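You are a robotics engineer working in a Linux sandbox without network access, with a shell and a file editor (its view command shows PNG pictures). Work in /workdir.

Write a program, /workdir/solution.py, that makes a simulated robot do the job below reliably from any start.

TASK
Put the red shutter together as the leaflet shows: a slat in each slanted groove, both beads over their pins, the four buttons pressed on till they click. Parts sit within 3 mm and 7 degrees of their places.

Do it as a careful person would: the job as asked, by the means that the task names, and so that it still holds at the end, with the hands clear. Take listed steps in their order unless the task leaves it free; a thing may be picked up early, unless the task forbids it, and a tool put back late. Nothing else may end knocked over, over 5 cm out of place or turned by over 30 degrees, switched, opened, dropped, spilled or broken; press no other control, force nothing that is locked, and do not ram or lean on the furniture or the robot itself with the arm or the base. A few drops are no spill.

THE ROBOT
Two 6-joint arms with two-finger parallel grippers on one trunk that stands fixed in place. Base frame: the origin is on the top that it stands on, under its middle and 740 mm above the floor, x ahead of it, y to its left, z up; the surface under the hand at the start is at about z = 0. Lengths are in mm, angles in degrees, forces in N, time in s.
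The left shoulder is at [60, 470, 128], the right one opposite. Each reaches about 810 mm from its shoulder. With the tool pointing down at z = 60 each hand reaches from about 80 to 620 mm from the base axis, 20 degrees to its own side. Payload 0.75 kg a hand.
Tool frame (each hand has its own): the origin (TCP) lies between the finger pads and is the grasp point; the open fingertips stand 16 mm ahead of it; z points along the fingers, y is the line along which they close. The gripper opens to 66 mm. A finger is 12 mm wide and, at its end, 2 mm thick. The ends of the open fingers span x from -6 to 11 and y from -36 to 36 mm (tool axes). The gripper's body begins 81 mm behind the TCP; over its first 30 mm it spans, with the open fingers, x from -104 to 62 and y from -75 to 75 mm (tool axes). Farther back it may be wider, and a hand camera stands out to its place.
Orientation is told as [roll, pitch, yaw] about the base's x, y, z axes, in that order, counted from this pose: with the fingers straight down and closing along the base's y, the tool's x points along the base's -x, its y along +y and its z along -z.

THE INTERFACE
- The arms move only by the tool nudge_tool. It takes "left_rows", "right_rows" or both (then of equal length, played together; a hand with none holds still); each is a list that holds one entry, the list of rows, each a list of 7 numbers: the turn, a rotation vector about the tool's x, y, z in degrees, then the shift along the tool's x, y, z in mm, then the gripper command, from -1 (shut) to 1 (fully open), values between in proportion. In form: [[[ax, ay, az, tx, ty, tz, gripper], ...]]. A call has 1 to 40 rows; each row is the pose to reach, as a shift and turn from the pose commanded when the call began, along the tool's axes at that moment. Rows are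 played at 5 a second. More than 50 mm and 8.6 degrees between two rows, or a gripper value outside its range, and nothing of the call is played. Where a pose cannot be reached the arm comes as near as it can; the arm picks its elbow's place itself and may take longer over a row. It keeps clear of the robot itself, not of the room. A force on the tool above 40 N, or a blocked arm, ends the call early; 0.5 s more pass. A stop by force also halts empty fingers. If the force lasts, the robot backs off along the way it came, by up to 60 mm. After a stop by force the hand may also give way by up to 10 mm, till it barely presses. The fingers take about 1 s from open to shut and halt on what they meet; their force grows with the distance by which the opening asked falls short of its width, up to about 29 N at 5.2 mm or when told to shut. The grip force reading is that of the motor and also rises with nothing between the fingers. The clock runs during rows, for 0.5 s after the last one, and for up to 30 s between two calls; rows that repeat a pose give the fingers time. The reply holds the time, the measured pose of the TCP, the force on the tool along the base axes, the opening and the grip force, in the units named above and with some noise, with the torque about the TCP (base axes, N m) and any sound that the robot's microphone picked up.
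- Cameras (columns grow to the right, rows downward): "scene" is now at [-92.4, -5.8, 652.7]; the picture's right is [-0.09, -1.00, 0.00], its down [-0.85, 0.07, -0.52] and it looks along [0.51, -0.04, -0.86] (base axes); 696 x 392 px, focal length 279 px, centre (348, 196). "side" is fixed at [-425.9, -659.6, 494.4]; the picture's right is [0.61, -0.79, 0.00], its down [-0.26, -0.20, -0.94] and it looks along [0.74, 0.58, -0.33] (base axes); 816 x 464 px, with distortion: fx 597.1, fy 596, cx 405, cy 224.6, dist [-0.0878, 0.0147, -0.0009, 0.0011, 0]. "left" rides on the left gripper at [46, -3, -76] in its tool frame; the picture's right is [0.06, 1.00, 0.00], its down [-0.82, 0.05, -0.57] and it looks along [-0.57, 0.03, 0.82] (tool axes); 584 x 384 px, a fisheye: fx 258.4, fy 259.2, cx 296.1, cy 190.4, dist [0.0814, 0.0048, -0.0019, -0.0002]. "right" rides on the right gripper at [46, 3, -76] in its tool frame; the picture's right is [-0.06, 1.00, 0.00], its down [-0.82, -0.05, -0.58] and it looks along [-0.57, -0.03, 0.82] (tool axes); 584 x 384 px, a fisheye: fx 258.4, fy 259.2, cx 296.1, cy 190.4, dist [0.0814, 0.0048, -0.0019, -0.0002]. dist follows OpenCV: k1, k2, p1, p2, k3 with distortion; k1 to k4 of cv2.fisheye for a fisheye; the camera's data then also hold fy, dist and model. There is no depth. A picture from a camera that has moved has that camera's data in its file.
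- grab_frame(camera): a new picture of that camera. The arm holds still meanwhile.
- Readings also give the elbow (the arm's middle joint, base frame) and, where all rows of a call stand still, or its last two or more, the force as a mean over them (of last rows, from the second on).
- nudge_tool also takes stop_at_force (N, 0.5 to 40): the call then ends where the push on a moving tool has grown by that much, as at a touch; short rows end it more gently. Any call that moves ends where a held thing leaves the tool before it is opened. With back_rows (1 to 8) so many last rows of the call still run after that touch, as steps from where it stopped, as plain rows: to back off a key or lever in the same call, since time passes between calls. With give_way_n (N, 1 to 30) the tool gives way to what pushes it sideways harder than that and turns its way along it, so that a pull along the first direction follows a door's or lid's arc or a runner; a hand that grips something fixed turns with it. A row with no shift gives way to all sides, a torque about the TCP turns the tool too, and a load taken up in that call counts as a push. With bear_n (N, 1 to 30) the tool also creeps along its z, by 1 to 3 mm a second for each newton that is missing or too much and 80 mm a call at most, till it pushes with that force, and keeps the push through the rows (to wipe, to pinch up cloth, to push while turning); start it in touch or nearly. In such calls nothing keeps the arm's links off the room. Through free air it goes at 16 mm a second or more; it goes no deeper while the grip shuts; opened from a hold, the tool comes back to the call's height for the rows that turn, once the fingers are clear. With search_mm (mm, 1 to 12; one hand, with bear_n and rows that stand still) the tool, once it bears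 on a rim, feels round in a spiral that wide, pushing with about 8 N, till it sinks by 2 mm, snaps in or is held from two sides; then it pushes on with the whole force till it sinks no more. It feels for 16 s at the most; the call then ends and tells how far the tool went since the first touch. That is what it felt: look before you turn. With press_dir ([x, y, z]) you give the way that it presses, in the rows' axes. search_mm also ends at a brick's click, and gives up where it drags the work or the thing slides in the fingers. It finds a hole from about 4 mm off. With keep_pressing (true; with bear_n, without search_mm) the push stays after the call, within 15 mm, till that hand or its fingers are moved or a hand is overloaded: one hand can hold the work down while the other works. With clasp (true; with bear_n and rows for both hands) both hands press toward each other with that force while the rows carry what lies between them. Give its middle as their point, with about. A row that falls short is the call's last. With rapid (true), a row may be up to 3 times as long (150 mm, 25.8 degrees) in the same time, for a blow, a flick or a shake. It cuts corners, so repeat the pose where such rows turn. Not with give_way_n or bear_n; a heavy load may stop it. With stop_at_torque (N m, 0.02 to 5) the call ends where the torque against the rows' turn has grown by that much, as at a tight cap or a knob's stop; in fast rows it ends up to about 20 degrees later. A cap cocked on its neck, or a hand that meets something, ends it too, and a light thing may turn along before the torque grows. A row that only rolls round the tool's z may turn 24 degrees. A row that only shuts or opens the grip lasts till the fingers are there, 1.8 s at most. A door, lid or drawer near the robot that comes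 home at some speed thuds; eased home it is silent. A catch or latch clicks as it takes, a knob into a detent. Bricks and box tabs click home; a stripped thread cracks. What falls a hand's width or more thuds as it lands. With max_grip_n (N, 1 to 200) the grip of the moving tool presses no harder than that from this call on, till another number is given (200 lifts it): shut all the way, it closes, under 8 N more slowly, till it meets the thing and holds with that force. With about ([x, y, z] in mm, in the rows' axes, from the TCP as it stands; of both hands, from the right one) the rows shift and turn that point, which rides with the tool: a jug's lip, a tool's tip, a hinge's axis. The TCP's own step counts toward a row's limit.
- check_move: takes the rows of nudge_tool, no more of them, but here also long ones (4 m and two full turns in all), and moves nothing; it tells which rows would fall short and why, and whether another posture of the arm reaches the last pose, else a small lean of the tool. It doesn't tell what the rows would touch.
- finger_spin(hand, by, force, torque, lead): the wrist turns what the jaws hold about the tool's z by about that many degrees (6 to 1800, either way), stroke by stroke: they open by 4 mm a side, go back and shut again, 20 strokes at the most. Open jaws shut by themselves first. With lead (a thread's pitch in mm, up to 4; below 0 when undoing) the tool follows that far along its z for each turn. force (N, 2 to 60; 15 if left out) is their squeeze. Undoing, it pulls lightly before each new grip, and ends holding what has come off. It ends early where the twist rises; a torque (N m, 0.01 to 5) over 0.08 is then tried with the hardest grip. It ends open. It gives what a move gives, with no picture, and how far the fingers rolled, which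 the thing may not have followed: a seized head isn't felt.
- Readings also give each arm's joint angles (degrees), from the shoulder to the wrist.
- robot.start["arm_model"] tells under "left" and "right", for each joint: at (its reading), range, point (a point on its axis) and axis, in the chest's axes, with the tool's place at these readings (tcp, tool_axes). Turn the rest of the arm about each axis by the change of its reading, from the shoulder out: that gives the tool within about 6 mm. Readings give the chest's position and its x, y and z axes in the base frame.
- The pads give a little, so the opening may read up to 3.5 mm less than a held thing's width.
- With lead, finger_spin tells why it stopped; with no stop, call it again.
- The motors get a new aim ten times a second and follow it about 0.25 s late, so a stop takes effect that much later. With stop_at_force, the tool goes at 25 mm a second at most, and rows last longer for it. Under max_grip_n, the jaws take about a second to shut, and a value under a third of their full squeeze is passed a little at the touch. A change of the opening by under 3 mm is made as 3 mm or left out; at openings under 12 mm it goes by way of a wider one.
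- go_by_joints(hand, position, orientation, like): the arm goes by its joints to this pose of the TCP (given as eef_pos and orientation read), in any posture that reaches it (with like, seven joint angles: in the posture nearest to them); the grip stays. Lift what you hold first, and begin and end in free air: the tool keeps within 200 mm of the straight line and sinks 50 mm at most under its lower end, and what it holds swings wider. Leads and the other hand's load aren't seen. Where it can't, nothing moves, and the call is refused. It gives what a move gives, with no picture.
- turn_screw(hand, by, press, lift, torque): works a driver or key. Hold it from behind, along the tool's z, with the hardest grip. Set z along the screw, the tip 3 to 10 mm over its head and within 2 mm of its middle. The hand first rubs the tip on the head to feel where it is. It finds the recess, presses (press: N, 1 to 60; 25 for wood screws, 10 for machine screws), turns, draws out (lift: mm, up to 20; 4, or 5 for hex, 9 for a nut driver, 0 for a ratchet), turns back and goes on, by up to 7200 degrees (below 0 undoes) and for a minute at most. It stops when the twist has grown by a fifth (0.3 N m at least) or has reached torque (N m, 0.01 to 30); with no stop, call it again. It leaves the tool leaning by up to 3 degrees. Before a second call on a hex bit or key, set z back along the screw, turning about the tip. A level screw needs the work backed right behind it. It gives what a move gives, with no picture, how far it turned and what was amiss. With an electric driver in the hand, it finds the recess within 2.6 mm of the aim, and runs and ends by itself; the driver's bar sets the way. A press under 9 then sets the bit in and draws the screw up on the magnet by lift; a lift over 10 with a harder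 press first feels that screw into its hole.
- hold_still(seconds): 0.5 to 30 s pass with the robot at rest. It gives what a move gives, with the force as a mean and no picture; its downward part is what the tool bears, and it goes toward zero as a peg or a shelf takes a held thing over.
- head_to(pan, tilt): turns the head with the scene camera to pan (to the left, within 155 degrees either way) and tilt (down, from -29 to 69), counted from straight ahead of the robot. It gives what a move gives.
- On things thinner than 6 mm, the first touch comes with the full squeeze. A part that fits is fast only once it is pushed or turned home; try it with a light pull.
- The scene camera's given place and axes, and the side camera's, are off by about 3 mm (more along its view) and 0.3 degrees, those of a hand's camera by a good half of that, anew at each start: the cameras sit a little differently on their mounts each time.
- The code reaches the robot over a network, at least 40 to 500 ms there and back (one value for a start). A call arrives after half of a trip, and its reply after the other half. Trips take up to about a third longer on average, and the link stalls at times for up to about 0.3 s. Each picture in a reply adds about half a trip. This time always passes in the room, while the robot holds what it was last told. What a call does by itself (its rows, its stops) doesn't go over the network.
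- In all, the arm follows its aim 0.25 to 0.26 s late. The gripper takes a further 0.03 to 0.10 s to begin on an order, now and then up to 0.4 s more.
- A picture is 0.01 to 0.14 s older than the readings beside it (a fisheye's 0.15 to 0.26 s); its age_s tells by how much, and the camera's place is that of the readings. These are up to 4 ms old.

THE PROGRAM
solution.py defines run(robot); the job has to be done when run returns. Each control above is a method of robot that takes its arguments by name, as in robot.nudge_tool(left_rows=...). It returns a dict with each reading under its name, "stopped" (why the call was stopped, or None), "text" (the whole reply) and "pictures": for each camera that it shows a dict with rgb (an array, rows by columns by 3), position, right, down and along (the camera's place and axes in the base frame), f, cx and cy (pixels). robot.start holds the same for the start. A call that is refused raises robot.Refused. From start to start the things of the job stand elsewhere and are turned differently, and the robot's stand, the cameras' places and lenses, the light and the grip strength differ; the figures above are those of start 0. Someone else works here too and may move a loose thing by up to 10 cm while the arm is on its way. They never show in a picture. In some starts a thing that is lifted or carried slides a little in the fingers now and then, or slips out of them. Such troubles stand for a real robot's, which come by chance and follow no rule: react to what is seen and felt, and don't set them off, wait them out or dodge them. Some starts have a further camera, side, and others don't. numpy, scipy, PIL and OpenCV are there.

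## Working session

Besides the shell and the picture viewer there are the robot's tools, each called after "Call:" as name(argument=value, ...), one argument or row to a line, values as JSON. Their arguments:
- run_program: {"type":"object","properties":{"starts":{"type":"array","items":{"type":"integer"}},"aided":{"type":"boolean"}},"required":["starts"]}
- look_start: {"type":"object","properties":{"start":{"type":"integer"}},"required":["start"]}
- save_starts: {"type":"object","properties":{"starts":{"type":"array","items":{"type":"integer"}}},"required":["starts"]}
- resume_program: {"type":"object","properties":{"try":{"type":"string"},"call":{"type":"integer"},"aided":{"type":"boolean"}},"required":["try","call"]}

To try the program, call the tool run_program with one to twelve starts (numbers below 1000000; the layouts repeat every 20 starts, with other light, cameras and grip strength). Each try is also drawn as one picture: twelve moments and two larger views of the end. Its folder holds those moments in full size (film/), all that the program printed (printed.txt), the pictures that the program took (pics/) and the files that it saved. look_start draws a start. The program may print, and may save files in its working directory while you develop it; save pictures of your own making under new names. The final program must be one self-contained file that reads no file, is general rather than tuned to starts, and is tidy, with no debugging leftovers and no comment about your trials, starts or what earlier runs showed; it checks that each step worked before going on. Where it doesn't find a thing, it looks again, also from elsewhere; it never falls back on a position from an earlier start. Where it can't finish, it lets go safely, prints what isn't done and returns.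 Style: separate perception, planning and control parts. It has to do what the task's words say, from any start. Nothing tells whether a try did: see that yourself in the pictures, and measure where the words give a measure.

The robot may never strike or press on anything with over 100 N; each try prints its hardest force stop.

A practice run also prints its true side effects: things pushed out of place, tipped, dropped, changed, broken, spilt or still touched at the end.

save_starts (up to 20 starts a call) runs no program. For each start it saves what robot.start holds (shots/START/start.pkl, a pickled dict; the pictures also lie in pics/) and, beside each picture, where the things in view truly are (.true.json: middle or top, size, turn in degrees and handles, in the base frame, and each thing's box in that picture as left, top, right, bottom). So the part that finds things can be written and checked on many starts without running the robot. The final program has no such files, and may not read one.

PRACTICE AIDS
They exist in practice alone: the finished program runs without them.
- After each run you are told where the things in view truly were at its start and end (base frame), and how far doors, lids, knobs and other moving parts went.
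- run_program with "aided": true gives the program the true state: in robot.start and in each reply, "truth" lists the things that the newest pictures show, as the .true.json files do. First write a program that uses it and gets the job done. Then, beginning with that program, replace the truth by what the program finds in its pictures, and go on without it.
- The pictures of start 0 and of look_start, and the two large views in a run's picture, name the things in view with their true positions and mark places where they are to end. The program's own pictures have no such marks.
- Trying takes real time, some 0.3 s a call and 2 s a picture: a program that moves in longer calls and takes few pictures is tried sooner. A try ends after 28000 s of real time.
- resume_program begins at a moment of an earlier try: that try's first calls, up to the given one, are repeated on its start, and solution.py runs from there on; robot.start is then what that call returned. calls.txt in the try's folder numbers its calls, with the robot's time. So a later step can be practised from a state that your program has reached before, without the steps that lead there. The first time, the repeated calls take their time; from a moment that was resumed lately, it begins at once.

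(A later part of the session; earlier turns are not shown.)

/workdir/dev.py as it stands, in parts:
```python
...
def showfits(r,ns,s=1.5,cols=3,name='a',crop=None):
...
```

Call:
run_program(
  starts=[52,53,54,55,56,57,58,59,60,61,62,63],
)

```text
start 52: the program ran to its end; ended at 1179 s after 498 calls; force stops 0; side effects: none; picture: runs/034_start52/film.png
truly, at the start (base frame, mm): shutter slat middle [283.0, 305.0, 24.0], turned -106.0 degrees; shutter slat middle [288.0, 272.0, 24.0], turned -90.0 degrees; shutter slat middle [292.0, 238.0, 24.0], turned -106.0 degrees; shutter slat middle [297.0, 204.0, 24.0], turned -90.0 degrees; shutter slat middle [301.0, 170.0, 24.0], turned -90.0 degrees; shutter slat middle [353.0, -362.0, 24.0], turned -63.0 degrees; shutter slat middle [374.0, -388.0, 24.0], turned -63.0 degrees; shutter slat middle [395.0, -415.0, 24.0], turned -63.0 degrees; shutter slat middle [416.0, -442.0, 24.0], turned -63.0 degrees; cover bead middle [205.0, -125.0, 17.0], turned -92.0 degrees; cover bead middle [254.0, -127.0, 17.0], turned -92.0 degrees; wooden button middle [461.0, 287.0, 8.0], turned -34.0 degrees; wooden button middle [263.0, 403.0, 8.0], turned 146.0 degrees; wooden button middle [192.0, -338.0, 8.0], turned -102.0 degrees; wooden button middle [119.0, -261.0, 8.0], turned -2.0 degrees; red shutter frame middle [390.0, -80.0, 40.0], turned -90.0 degrees
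truly, at the end (base frame, mm): shutter slat middle [390.0, -88.0, 32.0], turned -90.0 degrees; shutter slat middle [390.0, -22.0, 32.0], turned -90.0 degrees; shutter slat middle [390.0, -55.0, 32.0], turned -90.0 degrees; shutter slat middle [390.0, 44.0, 32.0], turned -90.0 degrees; shutter slat middle [390.0, 11.0, 32.0], turned -90.0 degrees; shutter slat middle [391.0, -121.0, 32.0], turned 90.0 degrees; shutter slat middle [390.0, -154.0, 32.0], turned 90.0 degrees; shutter slat middle [389.0, -187.0, 32.0], turned 90.0 degrees; shutter slat middle [390.0, 77.0, 32.0], turned 90.0 degrees; cover bead middle [304.0, -78.0, 56.0], turned -90.0 degrees; cover bead middle [476.0, -80.0, 56.0], turned -90.0 degrees; wooden button middle [477.0, 51.0, 68.0], turned -51.0 degrees; wooden button middle [305.0, 51.0, 68.0], turned 100.0 degrees; wooden button middle [304.0, -209.0, 68.0], turned -101.0 degrees; wooden button middle [476.0, -209.0, 68.0], turned -27.0 degrees; slat comb middle [387.0, -406.0, 9.0], turned -49.0 degrees
Setback: a slat is not in the fingers.
Setback: a button is not where it was.
Setback: a button was not gripped.
Setback: a button is not where it was.
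Setback: a button is not where it was.

start 53: the program ran to its end; ended at 1075 s after 459 calls; force stops 0; side effects: none; picture: runs/034_start53/film.png
truly, at the start (base frame, mm): shutter slat middle [316.0, 356.0, 24.0], turned -90.0 degrees; shutter slat middle [314.0, 322.0, 24.0], turned -90.0 degrees; shutter slat middle [312.0, 288.0, 24.0], turned -90.0 degrees; shutter slat middle [310.0, 254.0, 24.0], turned -90.0 degrees; shutter slat middle [308.0, 220.0, 24.0], turned -90.0 degrees; shutter slat middle [466.0, -321.0, 24.0], turned -90.0 degrees; shutter slat middle [463.0, -355.0, 24.0], turned -90.0 degrees; shutter slat middle [461.0, -388.0, 24.0], turned -90.0 degrees; shutter slat middle [458.0, -422.0, 24.0], turned -90.0 degrees; cover bead middle [187.0, -88.0, 17.0], turned -97.0 degrees; cover bead middle [236.0, -94.0, 17.0], turned -97.0 degrees; wooden button middle [186.0, 282.0, 8.0], turned 161.0 degrees; wooden button middle [291.0, 452.0, 8.0], turned -151.0 degrees; wooden button middle [253.0, -312.0, 8.0], turned -169.0 degrees; wooden button middle [115.0, -365.0, 8.0], turned 146.0 degrees; slat comb middle [312.0, 288.0, 9.0], turned -94.0 degrees
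truly, at the end (base frame, mm): shutter slat middle [390.0, -6.0, 32.0], turned -90.0 degrees; shutter slat middle [391.0, 27.0, 32.0], turned -90.0 degrees; shutter slat middle [391.0, 60.0, 32.0], turned -90.0 degrees; shutter slat middle [390.0, 93.0, 32.0], turned -90.0 degrees; shutter slat middle [390.0, 126.0, 32.0], turned -90.0 degrees; shutter slat middle [391.0, -39.0, 32.0], turned 90.0 degrees; shutter slat middle [390.0, -72.0, 32.0], turned 90.0 degrees; shutter slat middle [391.0, -105.0, 32.0], turned 90.0 degrees; shutter slat middle [390.0, -138.0, 32.0], turned 90.0 degrees; cover bead middle [304.0, -30.0, 56.0], turned -90.0 degrees; cover bead middle [477.0, -30.0, 56.0], turned -90.0 degrees; wooden button middle [305.0, 101.0, 68.0], turned 156.0 degrees; wooden button middle [477.0, 101.0, 68.0], turned 166.0 degrees; wooden button middle [477.0, -159.0, 68.0], turned -165.0 degrees; wooden button middle [305.0, -159.0, 68.0], turned 126.0 degrees; slat comb middle [312.0, 289.0, 9.0], turned -94.0 degrees

start 54: the program ran to its end; ended at 952 s after 451 calls; force stops 0; side effects: none; picture: runs/034_start54/film.png
truly, at the start (base frame, mm): shutter slat middle [270.0, 445.0, 24.0], turned -90.0 degrees; shutter slat middle [267.0, 411.0, 24.0], turned -90.0 degrees; shutter slat middle [264.0, 377.0, 24.0], turned -90.0 degrees; shutter slat middle [261.0, 343.0, 24.0], turned -90.0 degrees; shutter slat middle [258.0, 309.0, 24.0], turned -90.0 degrees; shutter slat middle [381.0, -246.0, 24.0], turned -90.0 degrees; shutter slat middle [378.0, -280.0, 24.0], turned -90.0 degrees; shutter slat middle [374.0, -314.0, 24.0], turned -90.0 degrees; shutter slat middle [370.0, -348.0, 24.0], turned -90.0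 degrees; cover bead middle [190.0, 82.0, 17.0], turned -94.0 degrees; cover bead middle [239.0, 78.0, 17.0], turned -94.0 degrees; wooden button middle [431.0, 422.0, 8.0], turned 52.0 degrees; wooden button middle [102.0, 230.0, 8.0], turned -30.0 degrees; wooden button middle [258.0, -399.0, 8.0], turned 2.0 degrees; wooden button middle [250.0, -177.0, 8.0], turned 177.0 degrees; slat comb middle [376.0, -297.0, 9.0], turned -96.0 degrees
truly, at the end (base frame, mm): shutter slat middle [390.0, 43.0, 32.0], turned -90.0 degrees; shutter slat middle [389.0, 76.0, 32.0], turned -90.0 degrees; shutter slat middle [389.0, 109.0, 32.0], turned -90.0 degrees; shutter slat middle [390.0, 175.0, 32.0], turned 90.0 degrees; shutter slat middle [390.0, 142.0, 32.0], turned 90.0 degrees; shutter slat middle [389.0, 10.0, 32.0], turned 90.0 degrees; shutter slat middle [390.0, -23.0, 32.0], turned 90.0 degrees; shutter slat middle [389.0, -56.0, 32.0], turned 90.0 degrees; shutter slat middle [390.0, -89.0, 32.0], turned 90.0 degrees; cover bead middle [476.0, 19.0, 56.0], turned -90.0 degrees; cover bead middle [304.0, 20.0, 56.0], turned -90.0 degrees; wooden button middle [304.0, 150.0, 68.0], turned -8.0 degrees; wooden button middle [476.0, 149.0, 68.0], turned 11.0 degrees; wooden button middle [303.0, -110.0, 68.0], turned 25.0 degrees; wooden button middle [475.0, -111.0, 68.0], turned -180.0 degrees; slat comb middle [264.0, 378.0, 9.0], turned -96.0 degrees
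Setback: a button is not where it was.
Setback: a button is not where it was.

start 55: the program ran to its end; ended at 994 s after 453 calls; force stops 0; side effects: none; picture: runs/034_start55/film.png
truly, at the start (base frame, mm): shutter slat middle [302.0, 303.0, 24.0], turned -90.0 degrees; shutter slat middle [299.0, 270.0, 24.0], turned -90.0 degrees; shutter slat middle [296.0, 236.0, 24.0], turned -90.0 degrees; shutter slat middle [293.0, 202.0, 24.0], turned -90.0 degrees; shutter slat middle [290.0, 168.0, 24.0], turned -90.0 degrees; shutter slat middle [428.0, -365.0, 24.0], turned 0.0 degrees; shutter slat middle [430.0, -399.0, 24.0], turned 0.0 degrees; shutter slat middle [433.0, -433.0, 24.0], turned 0.0 degrees; shutter slat middle [436.0, -467.0, 24.0], turned 0.0 degrees; cover bead middle [157.0, -99.0, 17.0], turned -95.0 degrees; cover bead middle [206.0, -103.0, 17.0], turned -95.0 degrees; wooden button middle [330.0, 392.0, 8.0], turned -113.0 degrees; wooden button middle [243.0, 411.0, 8.0], turned 36.0 degrees; wooden button middle [253.0, -540.0, 8.0], turned 108.0 degrees; wooden button middle [271.0, -334.0, 8.0], turned 141.0 degrees; slat comb middle [296.0, 236.0, 9.0], turned -95.0 degrees
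truly, at the end (base frame, mm): shutter slat middle [391.0, -56.0, 32.0], turned -90.0 degrees; shutter slat middle [391.0, 11.0, 32.0], turned -90.0 degrees; shutter slat middle [390.0, -22.0, 32.0], turned -90.0 degrees; shutter slat middle [391.0, 43.0, 32.0], turned -90.0 degrees; shutter slat middle [390.0, 77.0, 32.0], turned -90.0 degrees; shutter slat middle [390.0, -88.0, 32.0], turned 90.0 degrees; shutter slat middle [391.0, -121.0, 32.0], turned 90.0 degrees; shutter slat middle [390.0, -154.0, 32.0], turned 90.0 degrees; shutter slat middle [390.0, -188.0, 32.0], turned 90.0 degrees; cover bead middle [476.0, -80.0, 56.0], turned -90.0 degrees; cover bead middle [305.0, -79.0, 56.0], turned -90.0 degrees; wooden button middle [477.0, 51.0, 68.0], turned -169.0 degrees; wooden button middle [305.0, 51.0, 68.0], turned 6.0 degrees; wooden button middle [476.0, -209.0, 68.0], turned 165.0 degrees; wooden button middle [304.0, -209.0, 68.0], turned 142.0 degrees; slat comb middle [431.0, -412.0, 9.0], turned -86.0 degrees

start 56: the program ran to its end; ended at 1401 s after 540 calls; force stops 0; side effects: none; picture: runs/034_start56/film.png
truly, at the start (base frame, mm): shutter slat middle [451.0, 407.0, 24.0], turned -90.0 degrees; shutter slat middle [450.0, 374.0, 24.0], turned -90.0 degrees; shutter slat middle [450.0, 340.0, 24.0], turned -90.0 degrees; shutter slat middle [449.0, 306.0, 24.0], turned -90.0 degrees; shutter slat middle [449.0, 272.0, 24.0], turned -90.0 degrees; shutter slat middle [356.0, -237.0, 24.0], turned -90.0 degrees; shutter slat middle [353.0, -271.0, 24.0], turned -90.0 degrees; shutter slat middle [351.0, -305.0, 24.0], turned -90.0 degrees; shutter slat middle [348.0, -339.0, 24.0], turned -90.0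 degrees; cover bead middle [156.0, -26.0, 17.0], turned -85.0 degrees; cover bead middle [205.0, -22.0, 17.0], turned -85.0 degrees; wooden button middle [140.0, 206.0, 8.0], turned -92.0 degrees; wooden button middle [264.0, 454.0, 8.0], turned -168.0 degrees; wooden button middle [460.0, -400.0, 8.0], turned -31.0 degrees; wooden button middle [125.0, -303.0, 8.0], turned 171.0 degrees; red shutter frame middle [390.0, 20.0, 40.0], turned -90.0 degrees
truly, at the end (base frame, mm): shutter slat middle [390.0, 78.0, 32.0], turned -90.0 degrees; shutter slat middle [390.0, 44.0, 32.0], turned -90.0 degrees; shutter slat middle [390.0, 144.0, 32.0], turned 90.0 degrees; shutter slat middle [391.0, 111.0, 32.0], turned -90.0 degrees; shutter slat middle [247.0, 280.0, 18.0], turned 143.0 degrees; shutter slat middle [391.0, 12.0, 32.0], turned 90.0 degrees; shutter slat middle [390.0, -21.0, 32.0], turned 90.0 degrees; shutter slat middle [390.0, -54.0, 32.0], turned 90.0 degrees; shutter slat middle [390.0, -87.0, 32.0], turned 90.0 degrees; cover bead middle [156.0, -26.0, 17.0], turned -85.0 degrees; cover bead middle [205.0, -22.0, 17.0], turned -85.0 degrees; wooden button middle [140.0, 206.0, 8.0], turned -92.0 degrees; wooden button middle [264.0, 454.0, 8.0], turned -168.0 degrees; wooden button middle [460.0, -400.0, 8.0], turned -31.0 degrees; wooden button middle [125.0, -303.0, 8.0], turned 171.0 degrees; slat comb middle [352.0, -287.0, 9.0], turned -94.0 degrees
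Setback: a slat is not in the fingers.
Setback: a slat missed its seat.
Setback: a slat missed its seat.
Setback: a slat missed its seat.
Setback: a slat missed its seat.
Setback: a slat missed its seat.
Setback: a slat missed its seat.
Setback: a slat missed its seat.
Setback: a slat missed its seat.
Setback: a slat missed its seat.
Setback: a slat missed its seat.
Setback: a slat missed its seat.
Setback: a slat missed its seat.
Setback: a slat missed its seat.
Setback: a slat missed its seat.
Giving up: too much went wrong.
Not done: 1 of 9 slats are not in place.
Not done: 2 of 2 beads are not in place.
Not done: 4 of 4 buttons are not in place.

start 57: the program ran to its end; ended at 1000 s after 449 calls; force stops 0; side effects: none; picture: runs/034_start57/film.png
truly, at the start (base frame, mm): shutter slat middle [464.0, 342.0, 24.0], turned 0.0 degrees; shutter slat middle [470.0, 309.0, 24.0], turned 0.0 degrees; shutter slat middle [476.0, 275.0, 24.0], turned 0.0 degrees; shutter slat middle [482.0, 242.0, 24.0], turned 0.0 degrees; shutter slat middle [489.0, 208.0, 24.0], turned 0.0 degrees; shutter slat middle [465.0, -379.0, 24.0], turned 0.0 degrees; shutter slat middle [446.0, -407.0, 24.0], turned 0.0 degrees; shutter slat middle [426.0, -435.0, 24.0], turned 0.0 degrees; shutter slat middle [407.0, -463.0, 24.0], turned 0.0 degrees; cover bead middle [169.0, -105.0, 17.0], turned -91.0 degrees; cover bead middle [218.0, -106.0, 17.0], turned -91.0 degrees; wooden button middle [249.0, 100.0, 8.0], turned -165.0 degrees; wooden button middle [283.0, 404.0, 8.0], turned 144.0 degrees; wooden button middle [192.0, -313.0, 8.0], turned -161.0 degrees; wooden button middle [248.0, -401.0, 8.0], turned 91.0 degrees; red shutter frame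 middle [390.0, -80.0, 40.0], turned -90.0 degrees
truly, at the end (base frame, mm): shutter slat middle [390.0, 43.0, 32.0], turned -90.0 degrees; shutter slat middle [390.0, 10.0, 32.0], turned -90.0 degrees; shutter slat middle [390.0, -23.0, 32.0], turned -90.0 degrees; shutter slat middle [391.0, -56.0, 32.0], turned -90.0 degrees; shutter slat middle [390.0, 76.0, 32.0], turned -90.0 degrees; shutter slat middle [391.0, -89.0, 32.0], turned 90.0 degrees; shutter slat middle [390.0, -122.0, 32.0], turned 90.0 degrees; shutter slat middle [390.0, -155.0, 32.0], turned 90.0 degrees; shutter slat middle [390.0, -188.0, 32.0], turned 90.0 degrees; cover bead middle [476.0, -80.0, 56.0], turned -90.0 degrees; cover bead middle [303.0, -79.0, 56.0], turned -90.0 degrees; wooden button middle [476.0, 50.0, 68.0], turned -160.0 degrees; wooden button middle [304.0, 50.0, 68.0], turned 102.0 degrees; wooden button middle [476.0, -210.0, 68.0], turned -161.0 degrees; wooden button middle [304.0, -210.0, 68.0], turned 110.0 degrees; slat comb middle [436.0, -421.0, 9.0], turned -125.0 degrees

start 58: the program ran to its end; ended at 1040 s after 442 calls; force stops 0; side effects: none; picture: runs/034_start58/film.png
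truly, at the start (base frame, mm): shutter slat middle [381.0, 301.0, 24.0], turned -90.0 degrees; shutter slat middle [375.0, 268.0, 24.0], turned -90.0 degrees; shutter slat middle [370.0, 234.0, 24.0], turned -90.0 degrees; shutter slat middle [364.0, 201.0, 24.0], turned -90.0 degrees; shutter slat middle [358.0, 167.0, 24.0], turned -90.0 degrees; shutter slat middle [490.0, -355.0, 24.0], turned -90.0 degrees; shutter slat middle [492.0, -389.0, 24.0], turned -90.0 degrees; shutter slat middle [494.0, -423.0, 24.0], turned -90.0 degrees; shutter slat middle [496.0, -457.0, 24.0], turned -90.0 degrees; cover bead middle [205.0, -110.0, 17.0], turned -92.0 degrees; cover bead middle [254.0, -111.0, 17.0], turned -92.0 degrees; wooden button middle [152.0, 160.0, 8.0], turned -87.0 degrees; wooden button middle [191.0, 388.0, 8.0], turned 74.0 degrees; wooden button middle [291.0, -430.0, 8.0], turned -86.0 degrees; wooden button middle [247.0, -470.0, 8.0], turned 137.0 degrees; red shutter frame middle [390.0, -80.0, 40.0], turned -90.0 degrees
truly, at the end (base frame, mm): shutter slat middle [390.0, -55.0, 32.0], turned -90.0 degrees; shutter slat middle [391.0, -22.0, 32.0], turned -90.0 degrees; shutter slat middle [390.0, 11.0, 32.0], turned -90.0 degrees; shutter slat middle [390.0, 44.0, 32.0], turned -90.0 degrees; shutter slat middle [390.0, 77.0, 32.0], turned -90.0 degrees; shutter slat middle [390.0, -121.0, 32.0], turned 90.0 degrees; shutter slat middle [390.0, -88.0, 32.0], turned 90.0 degrees; shutter slat middle [391.0, -187.0, 32.0], turned 90.0 degrees; shutter slat middle [391.0, -154.0, 32.0], turned 90.0 degrees; cover bead middle [305.0, -79.0, 56.0], turned -90.0 degrees; cover bead middle [476.0, -79.0, 56.0], turned -90.0 degrees;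 wooden button middle [305.0, 51.0, 68.0], turned -77.0 degrees; wooden button middle [477.0, 51.0, 68.0], turned -62.0 degrees; wooden button middle [305.0, -209.0, 68.0], turned -44.0 degrees; wooden button middle [477.0, -209.0, 68.0], turned 178.0 degrees; slat comb middle [492.0, -403.0, 9.0], turned -87.0 degrees

start 59: the program ran to its end; ended at 1073 s after 444 calls; force stops 0; side effects: none; picture: runs/034_start59/film.png
truly, at the start (base frame, mm): shutter slat middle [309.0, 403.0, 24.0], turned -127.0 degrees; shutter slat middle [328.0, 376.0, 24.0], turned -127.0 degrees; shutter slat middle [348.0, 348.0, 24.0], turned -127.0 degrees; shutter slat middle [368.0, 320.0, 24.0], turned -127.0 degrees; shutter slat middle [388.0, 292.0, 24.0], turned -127.0 degrees; shutter slat middle [239.0, -266.0, 24.0], turned -90.0 degrees; shutter slat middle [250.0, -298.0, 24.0], turned -90.0 degrees; shutter slat middle [260.0, -330.0, 24.0], turned -90.0 degrees; shutter slat middle [271.0, -363.0, 24.0], turned -90.0 degrees; cover bead middle [190.0, -22.0, 17.0], turned -91.0 degrees; cover bead middle [239.0, -22.0, 17.0], turned -91.0 degrees; wooden button middle [78.0, 219.0, 8.0], turned 90.0 degrees; wooden button middle [190.0, 254.0, 8.0], turned 77.0 degrees; wooden button middle [88.0, -90.0, 8.0], turned -64.0 degrees; wooden button middle [440.0, -281.0, 8.0], turned 27.0 degrees; red shutter frame middle [390.0, 20.0, 40.0], turned -90.0 degrees
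truly, at the end (base frame, mm): shutter slat middle [389.0, 45.0, 32.0], turned -90.0 degrees; shutter slat middle [389.0, 78.0, 32.0], turned -90.0 degrees; shutter slat middle [389.0, 111.0, 32.0], turned -90.0 degrees; shutter slat middle [389.0, 144.0, 32.0], turned 90.0 degrees; shutter slat middle [389.0, 177.0, 32.0], turned 90.0 degrees; shutter slat middle [389.0, 12.0, 32.0], turned 90.0 degrees; shutter slat middle [389.0, -87.0, 32.0], turned 90.0 degrees; shutter slat middle [389.0, -54.0, 32.0], turned 90.0 degrees; shutter slat middle [389.0, -21.0, 32.0], turned 90.0 degrees; cover bead middle [303.0, 20.0, 56.0], turned -90.0 degrees; cover bead middle [475.0, 22.0, 56.0], turned -90.0 degrees; wooden button middle [303.0, 151.0, 68.0], turned 106.0 degrees; wooden button middle [475.0, 151.0, 68.0], turned 100.0 degrees; wooden button middle [476.0, -109.0, 68.0], turned -111.0 degrees; wooden button middle [304.0, -109.0, 68.0], turned 67.0 degrees; slat comb middle [347.0, 349.0, 9.0], turned -55.0 degrees
Setback: a slat had to be pushed home.

start 60: the program ran to its end; ended at 963 s after 425 calls; force stops 0; side effects: none; picture: runs/034_start60/film.png
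truly, at the start (base frame, mm): shutter slat middle [424.0, 436.0, 24.0], turned -90.0 degrees; shutter slat middle [417.0, 403.0, 24.0], turned -90.0 degrees; shutter slat middle [409.0, 370.0, 24.0], turned -90.0 degrees; shutter slat middle [402.0, 337.0, 24.0], turned -90.0 degrees; shutter slat middle [394.0, 303.0, 24.0], turned -90.0 degrees; shutter slat middle [385.0, -241.0, 24.0], turned -90.0 degrees; shutter slat middle [397.0, -273.0, 24.0], turned -90.0 degrees; shutter slat middle [409.0, -304.0, 24.0], turned -90.0 degrees; shutter slat middle [421.0, -336.0, 24.0], turned -90.0 degrees; cover bead middle [194.0, 43.0, 17.0], turned -90.0 degrees; cover bead middle [243.0, 43.0, 17.0], turned -90.0 degrees; wooden button middle [138.0, 19.0, 8.0], turned -72.0 degrees; wooden button middle [197.0, 277.0, 8.0], turned 110.0 degrees; wooden button middle [83.0, -58.0, 8.0], turned -146.0 degrees; wooden button middle [138.0, -336.0, 8.0], turned -172.0 degrees; red shutter frame middle [390.0, 20.0, 40.0], turned -90.0 degrees
truly, at the end (base frame, mm): shutter slat middle [390.0, 77.0, 32.0], turned -90.0 degrees; shutter slat middle [390.0, 44.0, 32.0], turned -90.0 degrees; shutter slat middle [390.0, 176.0, 32.0], turned 90.0 degrees; shutter slat middle [391.0, 143.0, 32.0], turned 90.0 degrees; shutter slat middle [391.0, 110.0, 32.0], turned -90.0 degrees; shutter slat middle [390.0, 11.0, 32.0], turned 90.0 degrees; shutter slat middle [390.0, -55.0, 32.0], turned 90.0 degrees; shutter slat middle [390.0, -88.0, 32.0], turned 90.0 degrees; shutter slat middle [390.0, -22.0, 32.0], turned 90.0 degrees; cover bead middle [476.0, 20.0, 56.0], turned -90.0 degrees; cover bead middle [304.0, 21.0, 56.0], turned -90.0 degrees; wooden button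 middle [305.0, 151.0, 68.0], turned -49.0 degrees; wooden button middle [477.0, 150.0, 68.0], turned 127.0 degrees; wooden button middle [476.0, -110.0, 68.0], turned -115.0 degrees; wooden button middle [304.0, -109.0, 68.0], turned 170.0 degrees; slat comb middle [410.0, 371.0, 9.0], turned -103.0 degrees
Setback: a button is not where it was.

start 61: the program ran to its end; ended at 1028 s after 454 calls; force stops 0; side effects: none; picture: runs/034_start61/film.png
truly, at the start (base frame, mm): shutter slat middle [350.0, 309.0, 24.0], turned -90.0 degrees; shutter slat middle [361.0, 277.0, 24.0], turned -90.0 degrees; shutter slat middle [372.0, 245.0, 24.0], turned -90.0 degrees; shutter slat middle [383.0, 213.0, 24.0], turned -90.0 degrees; shutter slat middle [394.0, 181.0, 24.0], turned -90.0 degrees; shutter slat middle [334.0, -348.0, 24.0], turned -90.0 degrees; shutter slat middle [331.0, -382.0, 24.0], turned -90.0 degrees; shutter slat middle [327.0, -416.0, 24.0], turned -90.0 degrees; shutter slat middle [324.0, -450.0, 24.0], turned -90.0 degrees; cover bead middle [204.0, -100.0, 17.0], turned -92.0 degrees; cover bead middle [253.0, -101.0, 17.0], turned -92.0 degrees; wooden button middle [188.0, 369.0, 8.0], turned 33.0 degrees; wooden button middle [98.0, -47.0, 8.0], turned -123.0 degrees; wooden button middle [71.0, -302.0, 8.0], turned 179.0 degrees; wooden button middle [191.0, -504.0, 8.0], turned -10.0 degrees; red shutter frame middle [390.0, -80.0, 40.0], turned -90.0 degrees
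truly, at the end (base frame, mm): shutter slat middle [391.0, -56.0, 32.0], turned -90.0 degrees; shutter slat middle [391.0, -23.0, 32.0], turned -90.0 degrees; shutter slat middle [390.0, 10.0, 32.0], turned -90.0 degrees; shutter slat middle [390.0, 43.0, 32.0], turned -90.0 degrees; shutter slat middle [391.0, 76.0, 32.0], turned -90.0 degrees; shutter slat middle [391.0, -89.0, 32.0], turned 90.0 degrees; shutter slat middle [390.0, -122.0, 32.0], turned 90.0 degrees; shutter slat middle [390.0, -155.0, 32.0], turned 90.0 degrees; shutter slat middle [391.0, -188.0, 32.0], turned 90.0 degrees; cover bead middle [304.0, -79.0, 56.0], turned -90.0 degrees; cover bead middle [476.0, -79.0, 56.0], turned -90.0 degrees; wooden button middle [477.0, 51.0, 68.0], turned -110.0 degrees; wooden button middle [305.0, 51.0, 68.0], turned -125.0 degrees; wooden button middle [476.0, -209.0, 68.0], turned 107.0 degrees; wooden button middle [304.0, -209.0, 68.0], turned 50.0 degrees; slat comb middle [329.0, -398.0, 9.0], turned -95.0 degrees

start 62: the program ran to its end; ended at 988 s after 449 calls; force stops 0; side effects: none; picture: runs/034_start62/film.png
truly, at the start (base frame, mm): shutter slat middle [339.0, 373.0, 24.0], turned -90.0 degrees; shutter slat middle [335.0, 339.0, 24.0], turned -90.0 degrees; shutter slat middle [330.0, 305.0, 24.0], turned -90.0 degrees; shutter slat middle [326.0, 272.0, 24.0], turned -90.0 degrees; shutter slat middle [322.0, 238.0, 24.0], turned -90.0 degrees; shutter slat middle [240.0, -283.0, 24.0], turned -90.0 degrees; shutter slat middle [243.0, -317.0, 24.0], turned -90.0 degrees; shutter slat middle [246.0, -351.0, 24.0], turned -90.0 degrees; shutter slat middle [248.0, -385.0, 24.0], turned -90.0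 degrees; cover bead middle [121.0, -34.0, 17.0], turned -81.0 degrees; cover bead middle [169.0, -26.0, 17.0], turned -81.0 degrees; wooden button middle [349.0, 457.0, 8.0], turned -69.0 degrees; wooden button middle [123.0, 290.0, 8.0], turned -115.0 degrees; wooden button middle [213.0, -436.0, 8.0], turned 131.0 degrees; wooden button middle [17.0, -168.0, 8.0], turned 37.0 degrees; slat comb middle [330.0, 305.0, 9.0], turned -97.0 degrees
truly, at the end (base frame, mm): shutter slat middle [340.0, -6.0, 32.0], turned -90.0 degrees; shutter slat middle [340.0, 27.0, 32.0], turned -90.0 degrees; shutter slat middle [340.0, 60.0, 32.0], turned -90.0 degrees; shutter slat middle [340.0, 93.0, 32.0], turned -90.0 degrees; shutter slat middle [340.0, 126.0, 32.0], turned 90.0 degrees; shutter slat middle [340.0, -39.0, 32.0], turned 90.0 degrees; shutter slat middle [340.0, -72.0, 32.0], turned 90.0 degrees; shutter slat middle [340.0, -105.0, 32.0], turned 90.0 degrees; shutter slat middle [340.0, -138.0, 32.0], turned 90.0 degrees; cover bead middle [254.0, -30.0, 56.0], turned -90.0 degrees; cover bead middle [426.0, -29.0, 56.0], turned -90.0 degrees; wooden button middle [426.0, 100.0, 68.0], turned -109.0 degrees; wooden button middle [254.0, 100.0, 68.0], turned -122.0 degrees; wooden button middle [254.0, -160.0, 68.0], turned 172.0 degrees; wooden button middle [426.0, -160.0, 68.0], turned -25.0 degrees; slat comb middle [244.0, -334.0, 9.0], turned -85.0 degrees

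start 63: the program ran to its end; ended at 1019 s after 436 calls; force stops 0; side effects: none; picture: runs/034_start63/film.png
truly, at the start (base frame, mm): shutter slat middle [363.0, 351.0, 24.0], turned -90.0 degrees; shutter slat middle [373.0, 318.0, 24.0], turned -90.0 degrees; shutter slat middle [383.0, 285.0, 24.0], turned -90.0 degrees; shutter slat middle [392.0, 253.0, 24.0], turned -90.0 degrees; shutter slat middle [402.0, 220.0, 24.0], turned -90.0 degrees; shutter slat middle [379.0, -362.0, 24.0], turned -90.0 degrees; shutter slat middle [364.0, -393.0, 24.0], turned -90.0 degrees; shutter slat middle [348.0, -423.0, 24.0], turned -90.0 degrees; shutter slat middle [333.0, -453.0, 24.0], turned -90.0 degrees; cover bead middle [179.0, -95.0, 17.0], turned -92.0 degrees; cover bead middle [228.0, -97.0, 17.0], turned -92.0 degrees; wooden button middle [185.0, 156.0, 8.0], turned 116.0 degrees; wooden button middle [121.0, 32.0, 8.0], turned 6.0 degrees; wooden button middle [183.0, -450.0, 8.0], turned 130.0 degrees; wooden button middle [115.0, -169.0, 8.0], turned -137.0 degrees; slat comb middle [383.0, 285.0, 9.0], turned -73.0 degrees
truly, at the end (base frame, mm): shutter slat middle [390.0, -55.0, 32.0], turned -90.0 degrees; shutter slat middle [389.0, 77.0, 32.0], turned -90.0 degrees; shutter slat middle [389.0, 11.0, 32.0], turned -90.0 degrees; shutter slat middle [389.0, -22.0, 32.0], turned -90.0 degrees; shutter slat middle [390.0, 43.0, 32.0], turned -90.0 degrees; shutter slat middle [389.0, -88.0, 32.0], turned 90.0 degrees; shutter slat middle [390.0, -121.0, 32.0], turned 90.0 degrees; shutter slat middle [389.0, -154.0, 32.0], turned 90.0 degrees; shutter slat middle [389.0, -187.0, 32.0], turned 90.0 degrees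; cover bead middle [475.0, -79.0, 56.0], turned -90.0 degrees; cover bead middle [303.0, -79.0, 56.0], turned -90.0 degrees; wooden button middle [303.0, 51.0, 68.0], turned 112.0 degrees; wooden button middle [475.0, 51.0, 68.0], turned 39.0 degrees; wooden button middle [304.0, -209.0, 68.0], turned 166.0 degrees; wooden button middle [476.0, -209.0, 68.0], turned -177.0 degrees; slat comb middle [356.0, -408.0, 9.0], turned -117.0 degrees
```

```bash
cd /workdir && awk '/TAKE slat|TAKE flat/{n++} n>=8' runs/034_start56/log.txt | cut -c1-190 | head -90
```

```text
c220 p59 TAKE slat [453. 300.  24.] -> [ 0. 90. 32.] left 0 t=544
c227 p60  PASS
   p61 offered [-2.3 -1.4  0.3  0.  -0.8  0. ] 97/0.90 102/1.00
   p62 held d [ 0.7 -0.1 -1.5 -0.  -0.1 -0.1] 78/0.90/0.90 
   stand d -2.7 calls 4 F [-2.2, -4.7, 3.8]
   p63 held d [ 0.2  0.1  0.3 -0.   0.4  0.1] 79/0.91/0.91 
   above [-0.3  0.1 48.1  0.3  0.  -0. ] right
   p64 stage [ 0.6 -0.3 32.6  0.4  0.1 -0.1] F [-4.8, -7.0, 1.4] d [-0.1 -0.   0.1 -0.   0.1 -0. ] 82/0.95 
   p65 stage [ 0.5 -0.2 17.6  0.2  0.1 -0.1] F [-6.2, -10.8, 1.0] d [-0.  0.  0. -0. -0. -0.] 72/0.91 
   last [ 0.5 -0.2 17.6  0.2  0.1 -0.1] F [-6.2, -10.8, 1.0]
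   p66 seated -0.4 297/0.93 50/0.92
c250 p66 TAKE slat [455. 336.  20.] -> [  0. 122.  32.] left 0 t=624
   p68 held d [ 0.7  0.2 -2.2 -0.   1.2  0.5] 72/0.89/0.93 
   stand d -4.8 calls 5 F [5.1, -10.1, 10.0]
   p69 held d [ 0.2 -0.1  0.1  0.   0.1 -0.2] 68/0.88/0.89 68/0.88/0.89 66/0.79/0.79 
   above [ 0.2  0.5 47.3 -0.1 -0.1  0. ] left
   p70 stage [-0.6  0.  29.8  0.4 -0.2  0.3] F [6.9, -12.2, -1.8] d [ 0.  -0.   0.5 -0.5 -0.4 -0.2] 65/0.82 64/0.81 70/0.84 
   p71 stage [ 0.8  0.7 20.5 -0.2 -0.6  0.1] F [7.1, -11.0, -3.3] d [-1.6 -0.  -0.2  0.1 -0.7  0. ] 57/0.72/0.74 59/0.80/0.82 59/0.75/0.76 
   last [ 0.8  0.7 20.5 -0.2 -0.6  0.1] F [7.1, -11.0, -3.3]
   p72 seated -1.0 277/0.95 63/0.94
c274 p72 TAKE slat [450. 261.  19.] -> [  0. 156.  32.] left 0 t=680
   p75 held d [0. 0. 0. 0. 0. 0.] 53/0.76/0.00 59/0.83/0.00 NOFIT
   stand d 0.0 calls 6 F [5.9, -6.9, 9.4]
   p76 held d [0. 0. 0. 0. 0. 0.] 35/0.49/0.00 40/0.48/0.00 68/0.98/0.00 NOFIT
   above [ 0.3  0.8 47.7 -0.4 -0.2 -0. ] left
   p77 stage [ 1.7  1.4 31.1 -0.3 -0.2 -0.1] F [7.2, -9.7, -0.6] d [0. 0. 0. 0. 0. 0.] 34/0.42/0.00 31/0.40/0.00 54/0.93/0.00 NOFIT
   MISS
Setback: a slat missed its seat.
   p78 held d [0. 0. 0. 0. 0. 0.] 32/0.47/0.00 70/0.96/0.00 NOFIT
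   stand d 0.0 calls 6 F [2.1, -4.2, -0.2]
   p79 held d [0. 0. 0. 0. 0. 0.] 33/0.46/0.00 41/0.48/0.00 71/1.00/0.00 NOFIT
   above [-0.3 -0.2 46.8  0.1  0.1 -0.4] left
   p80 stage [ 2.6  0.7 31.8 -0.1  0.1 -0.2] F [4.9, -8.6, -0.7] d [0. 0. 0. 0. 0. 0.] 26/0.36/0.00 26/0.43/0.00 32/0.55/0.00 NOFIT
   MISS
Setback: a slat missed its seat.
   p81 held d [0. 0. 0. 0. 0. 0.] 30/0.45/0.00 46/0.70/0.00 NOFIT
   stand d 0.0 calls 6 F [6.9, -9.0, 3.0]
   p82 held d [0. 0. 0. 0. 0. 0.] 32/0.37/0.00 30/0.40/0.00 43/0.67/0.00 NOFIT
   above [ 0.5 -0.6 47.9 -0.6 -0.1  0.2] left
   p83 stage [ 1.   1.5 31.8 -0.3 -0.1  0.1] F [5.8, -8.8, -2.1] d [0. 0. 0. 0. 0. 0.] 26/0.39/0.00 36/0.58/0.00 35/0.57/0.00 NOFIT
   MISS
Setback: a slat missed its seat.
c320 p83  PASS
   p84 offered NOFIT 59/0.64/0.00 54/0.70/0.00
c328 p84  PASS
   p85 offered NOFIT 54/0.52/0.00 53/0.51/0.00
   p86 held d [0. 0. 0. 0. 0. 0.] 30/0.38/0.00 41/0.65/0.00 NOFIT
   stand d 0.0 calls 6 F [7.5, -11.5, -1.1]
   p87 held d [0. 0. 0. 0. 0. 0.] 30/0.39/0.00 29/0.37/0.00 31/0.44/0.00 NOFIT
   above [-0.4 -0.4 47.4 -0.1 -0.  -0.1] left
   p88 stage [ 0.8  1.7 32.5 -0.2 -0.1 -0.1] F [6.3, -8.8, 0.0] d [0. 0. 0. 0. 0. 0.] 31/0.48/0.00 32/0.57/0.00 33/0.56/0.00 NOFIT
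   MISS
Setback: a slat missed its seat.
   p89 held d [0. 0. 0. 0. 0. 0.] 27/0.42/0.00 36/0.47/0.00 NOFIT
   stand d 0.0 calls 6 F [4.6, -6.8, -2.6]
   p90 held d [0. 0. 0. 0. 0. 0.] 33/0.45/0.00 29/0.37/0.00 27/0.39/0.00 NOFIT
   above [-0.4  0.3 47.8 -0.   0.2  0. ] left
   p91 stage [ 0.   1.1 32.5 -0.1  0.1 -0.1] F [6.6, -9.3, 0.2] d [0. 0. 0. 0. 0. 0.] 33/0.51/0.00 30/0.55/0.00 29/0.46/0.00 NOFIT
   MISS
Setback: a slat missed its seat.
   p92 held d [0. 0. 0. 0. 0. 0.] 32/0.36/0.00 36/0.46/0.00 NOFIT
   stand d 0.0 calls 6 F [-1.2, -2.5, 3.8]
   p93 held d [0. 0. 0. 0. 0. 0.] 34/0.42/0.00 30/0.39/0.00 31/0.41/0.00 NOFIT
   above [ 0.1 -0.6 48.  -0.3  0.   0.2] left
   p94 stage [ 0.   0.4 32.2 -0.2 -0.1 -0.2] F [6.4, -9.4, -1.5] d [0. 0. 0. 0. 0. 0.] 38/0.61/0.00 36/0.59/0.00 36/0.58/0.00 NOFIT
   MISS
Setback: a slat missed its seat.
c375 p94  PASS
   p95 offered NOFIT 59/0.62/0.00 54/0.71/0.00
c383 p95  PASS
   p96 offered NOFIT 39/0.42/0.00 44/0.46/0.00
   p97 held d [0. 0. 0. 0. 0. 0.] 34/0.43/0.00 42/0.56/0.00 NOFIT
   stand d 0.0 calls 6 F [5.3, -8.4, 0.5]
   p98 held d [0. 0. 0. 0. 0. 0.] 29/0.42/0.00 29/0.39/0.00 29/0.41/0.00 NOFIT
   above [ 0.   0.1 47.2 -0.1 -0.   0.1] left
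   p99 stage [ 1.2  1.2 32.5 -0.1 -0.1 -0.2] F [6.9, -9.4, -0.1] d [0. 0. 0. 0. 0. 0.] 30/0.49/0.00 33/0.50/0.00 32/0.54/0.00 NOFIT
   MISS
Setback: a slat missed its seat.
   p100 held d [0. 0. 0. 0. 0. 0.] 29/0.34/0.00 33/0.43/0.00 NOFIT
   stand d 0.0 calls 6 F [4.2, -7.7, -0.1]
   p101 held d [0. 0. 0. 0. 0. 0.] 31/0.46/0.00 31/0.46/0.00 30/0.40/0.00 NOFIT
   above [ 0.  -0.3 47.6 -0.1  0.  -0.1] left
   p102 stage [-0.3  1.1 31.7  0.   0.  -0.3] F [7.2, -10.3, 0.8] d [0. 0. 0. 0. 0. 0.] 25/0.35/0.00 33/0.55/0.00 33/0.57/0.00 NOFIT
   MISS
Setback: a slat missed its seat.
   p103 held d [0. 0. 0. 0. 0. 0.] 33/0.39/0.00 28/0.42/0.00 NOFIT
   stand d 0.0 calls 6 F [6.4, -10.6, -0.5]
   p104 held d [0. 0. 0. 0. 0. 0.] 26/0.33/0.00 30/0.45/0.00 29/0.41/0.00 NOFIT
   above [-0.  -0.1 47.1 -0.   0.  -0.2] left
   p105 stage [ 0.7  1.4 32.6 -0.1 -0.2 -0.1] F [6.9, -9.6, -0.7] d [0. 0. 0. 0. 0. 0.] 28/0.47/0.00 36/0.57/0.00 25/0.48/0.00 NOFIT
```

View /workdir/runs/034_start56/film.png

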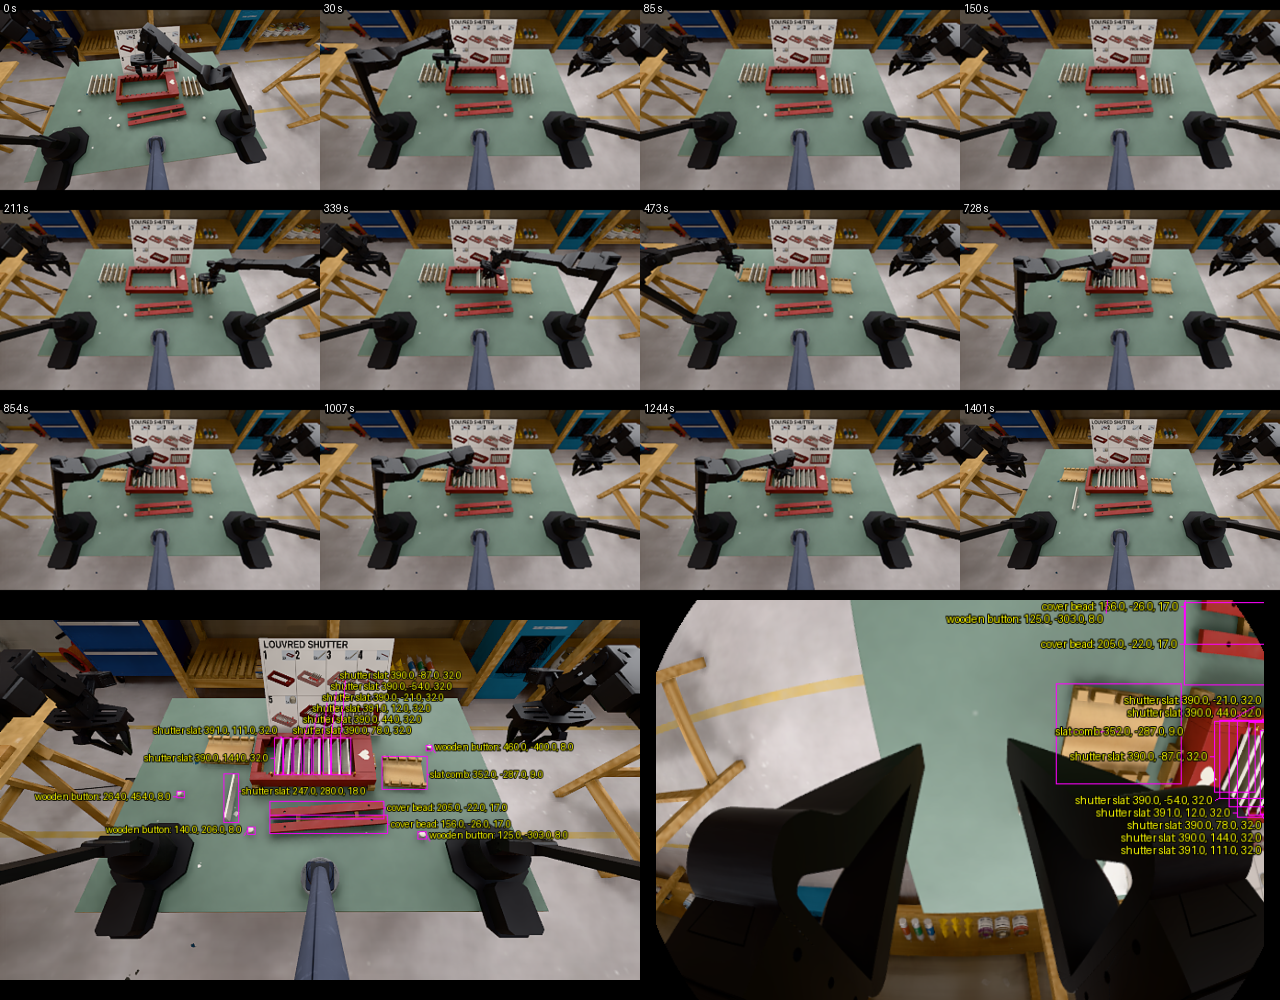

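```bash
cd /workdir && python3 - <<'EOF'
from dev import *
showfits('034_start56',[73,74,75,76,78,84],1,3)
EOF
grep -n "TAKE\|look \|Setback" runs/034_start56/log.txt | head -24 | cut -c1-150
```

```text
1:c31 p12 look slat [ 350. -304.   24.] lacking 5
2:c34 p13 look slat [454. 306.  24.] lacking 0
3:c37 p14 look bead [206. -20.  16.] lacking 0
4:c39 p15 look button [ 128. -302.    8.] lacking 3
5:c42 p16 look button [146. 208.   8.] lacking 2
6:c44 p17 look button [274. 458.   8.] lacking 1
7:c46 p18 look button [198. 260.   8.] lacking 1
8:c49 p19 look button [ 466. -402.    8.] lacking 0
9:c49 p19 TAKE slat [ 349. -338.   24.] -> [   0. -108.   32.] right 0 t=153
18:c73 p25 TAKE slat [ 352. -305.   24.] -> [  0. -76.  32.] right 0 t=202
27:c97 p31 TAKE slat [ 354. -271.   24.] -> [  0. -43.  32.] right 0 t=249
36:c118 p37 TAKE slat [ 357. -237.   24.] -> [  0. -10.  32.] right 0 t=294
45:c141 p43 TAKE slat [456. 407.  24.] -> [ 0. 23. 32.] left 0 t=341
47:Setback: a slat is not in the fingers.
48:c151 p45 look slat flat slat [455. 406.   0.] lacking 0
49:c151 p45 TAKE slat [455. 373.  24.] -> [ 0. 23. 32.] left 0 t=363
60:c185 p52 TAKE slat [452. 406.  24.] -> [ 0. 56. 32.] left 0 t=454
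71:c220 p59 TAKE slat [453. 300.  24.] -> [ 0. 90. 32.] left 0 t=544
82:c250 p66 TAKE slat [455. 336.  20.] -> [  0. 122.  32.] left 0 t=624
91:c274 p72 TAKE slat [450. 261.  19.] -> [  0. 156.  32.] left 0 t=680
98:Setback: a slat missed its seat.
105:Setback: a slat missed its seat.
112:Setback: a slat missed its seat.
123:Setback: a slat missed its seat.
```

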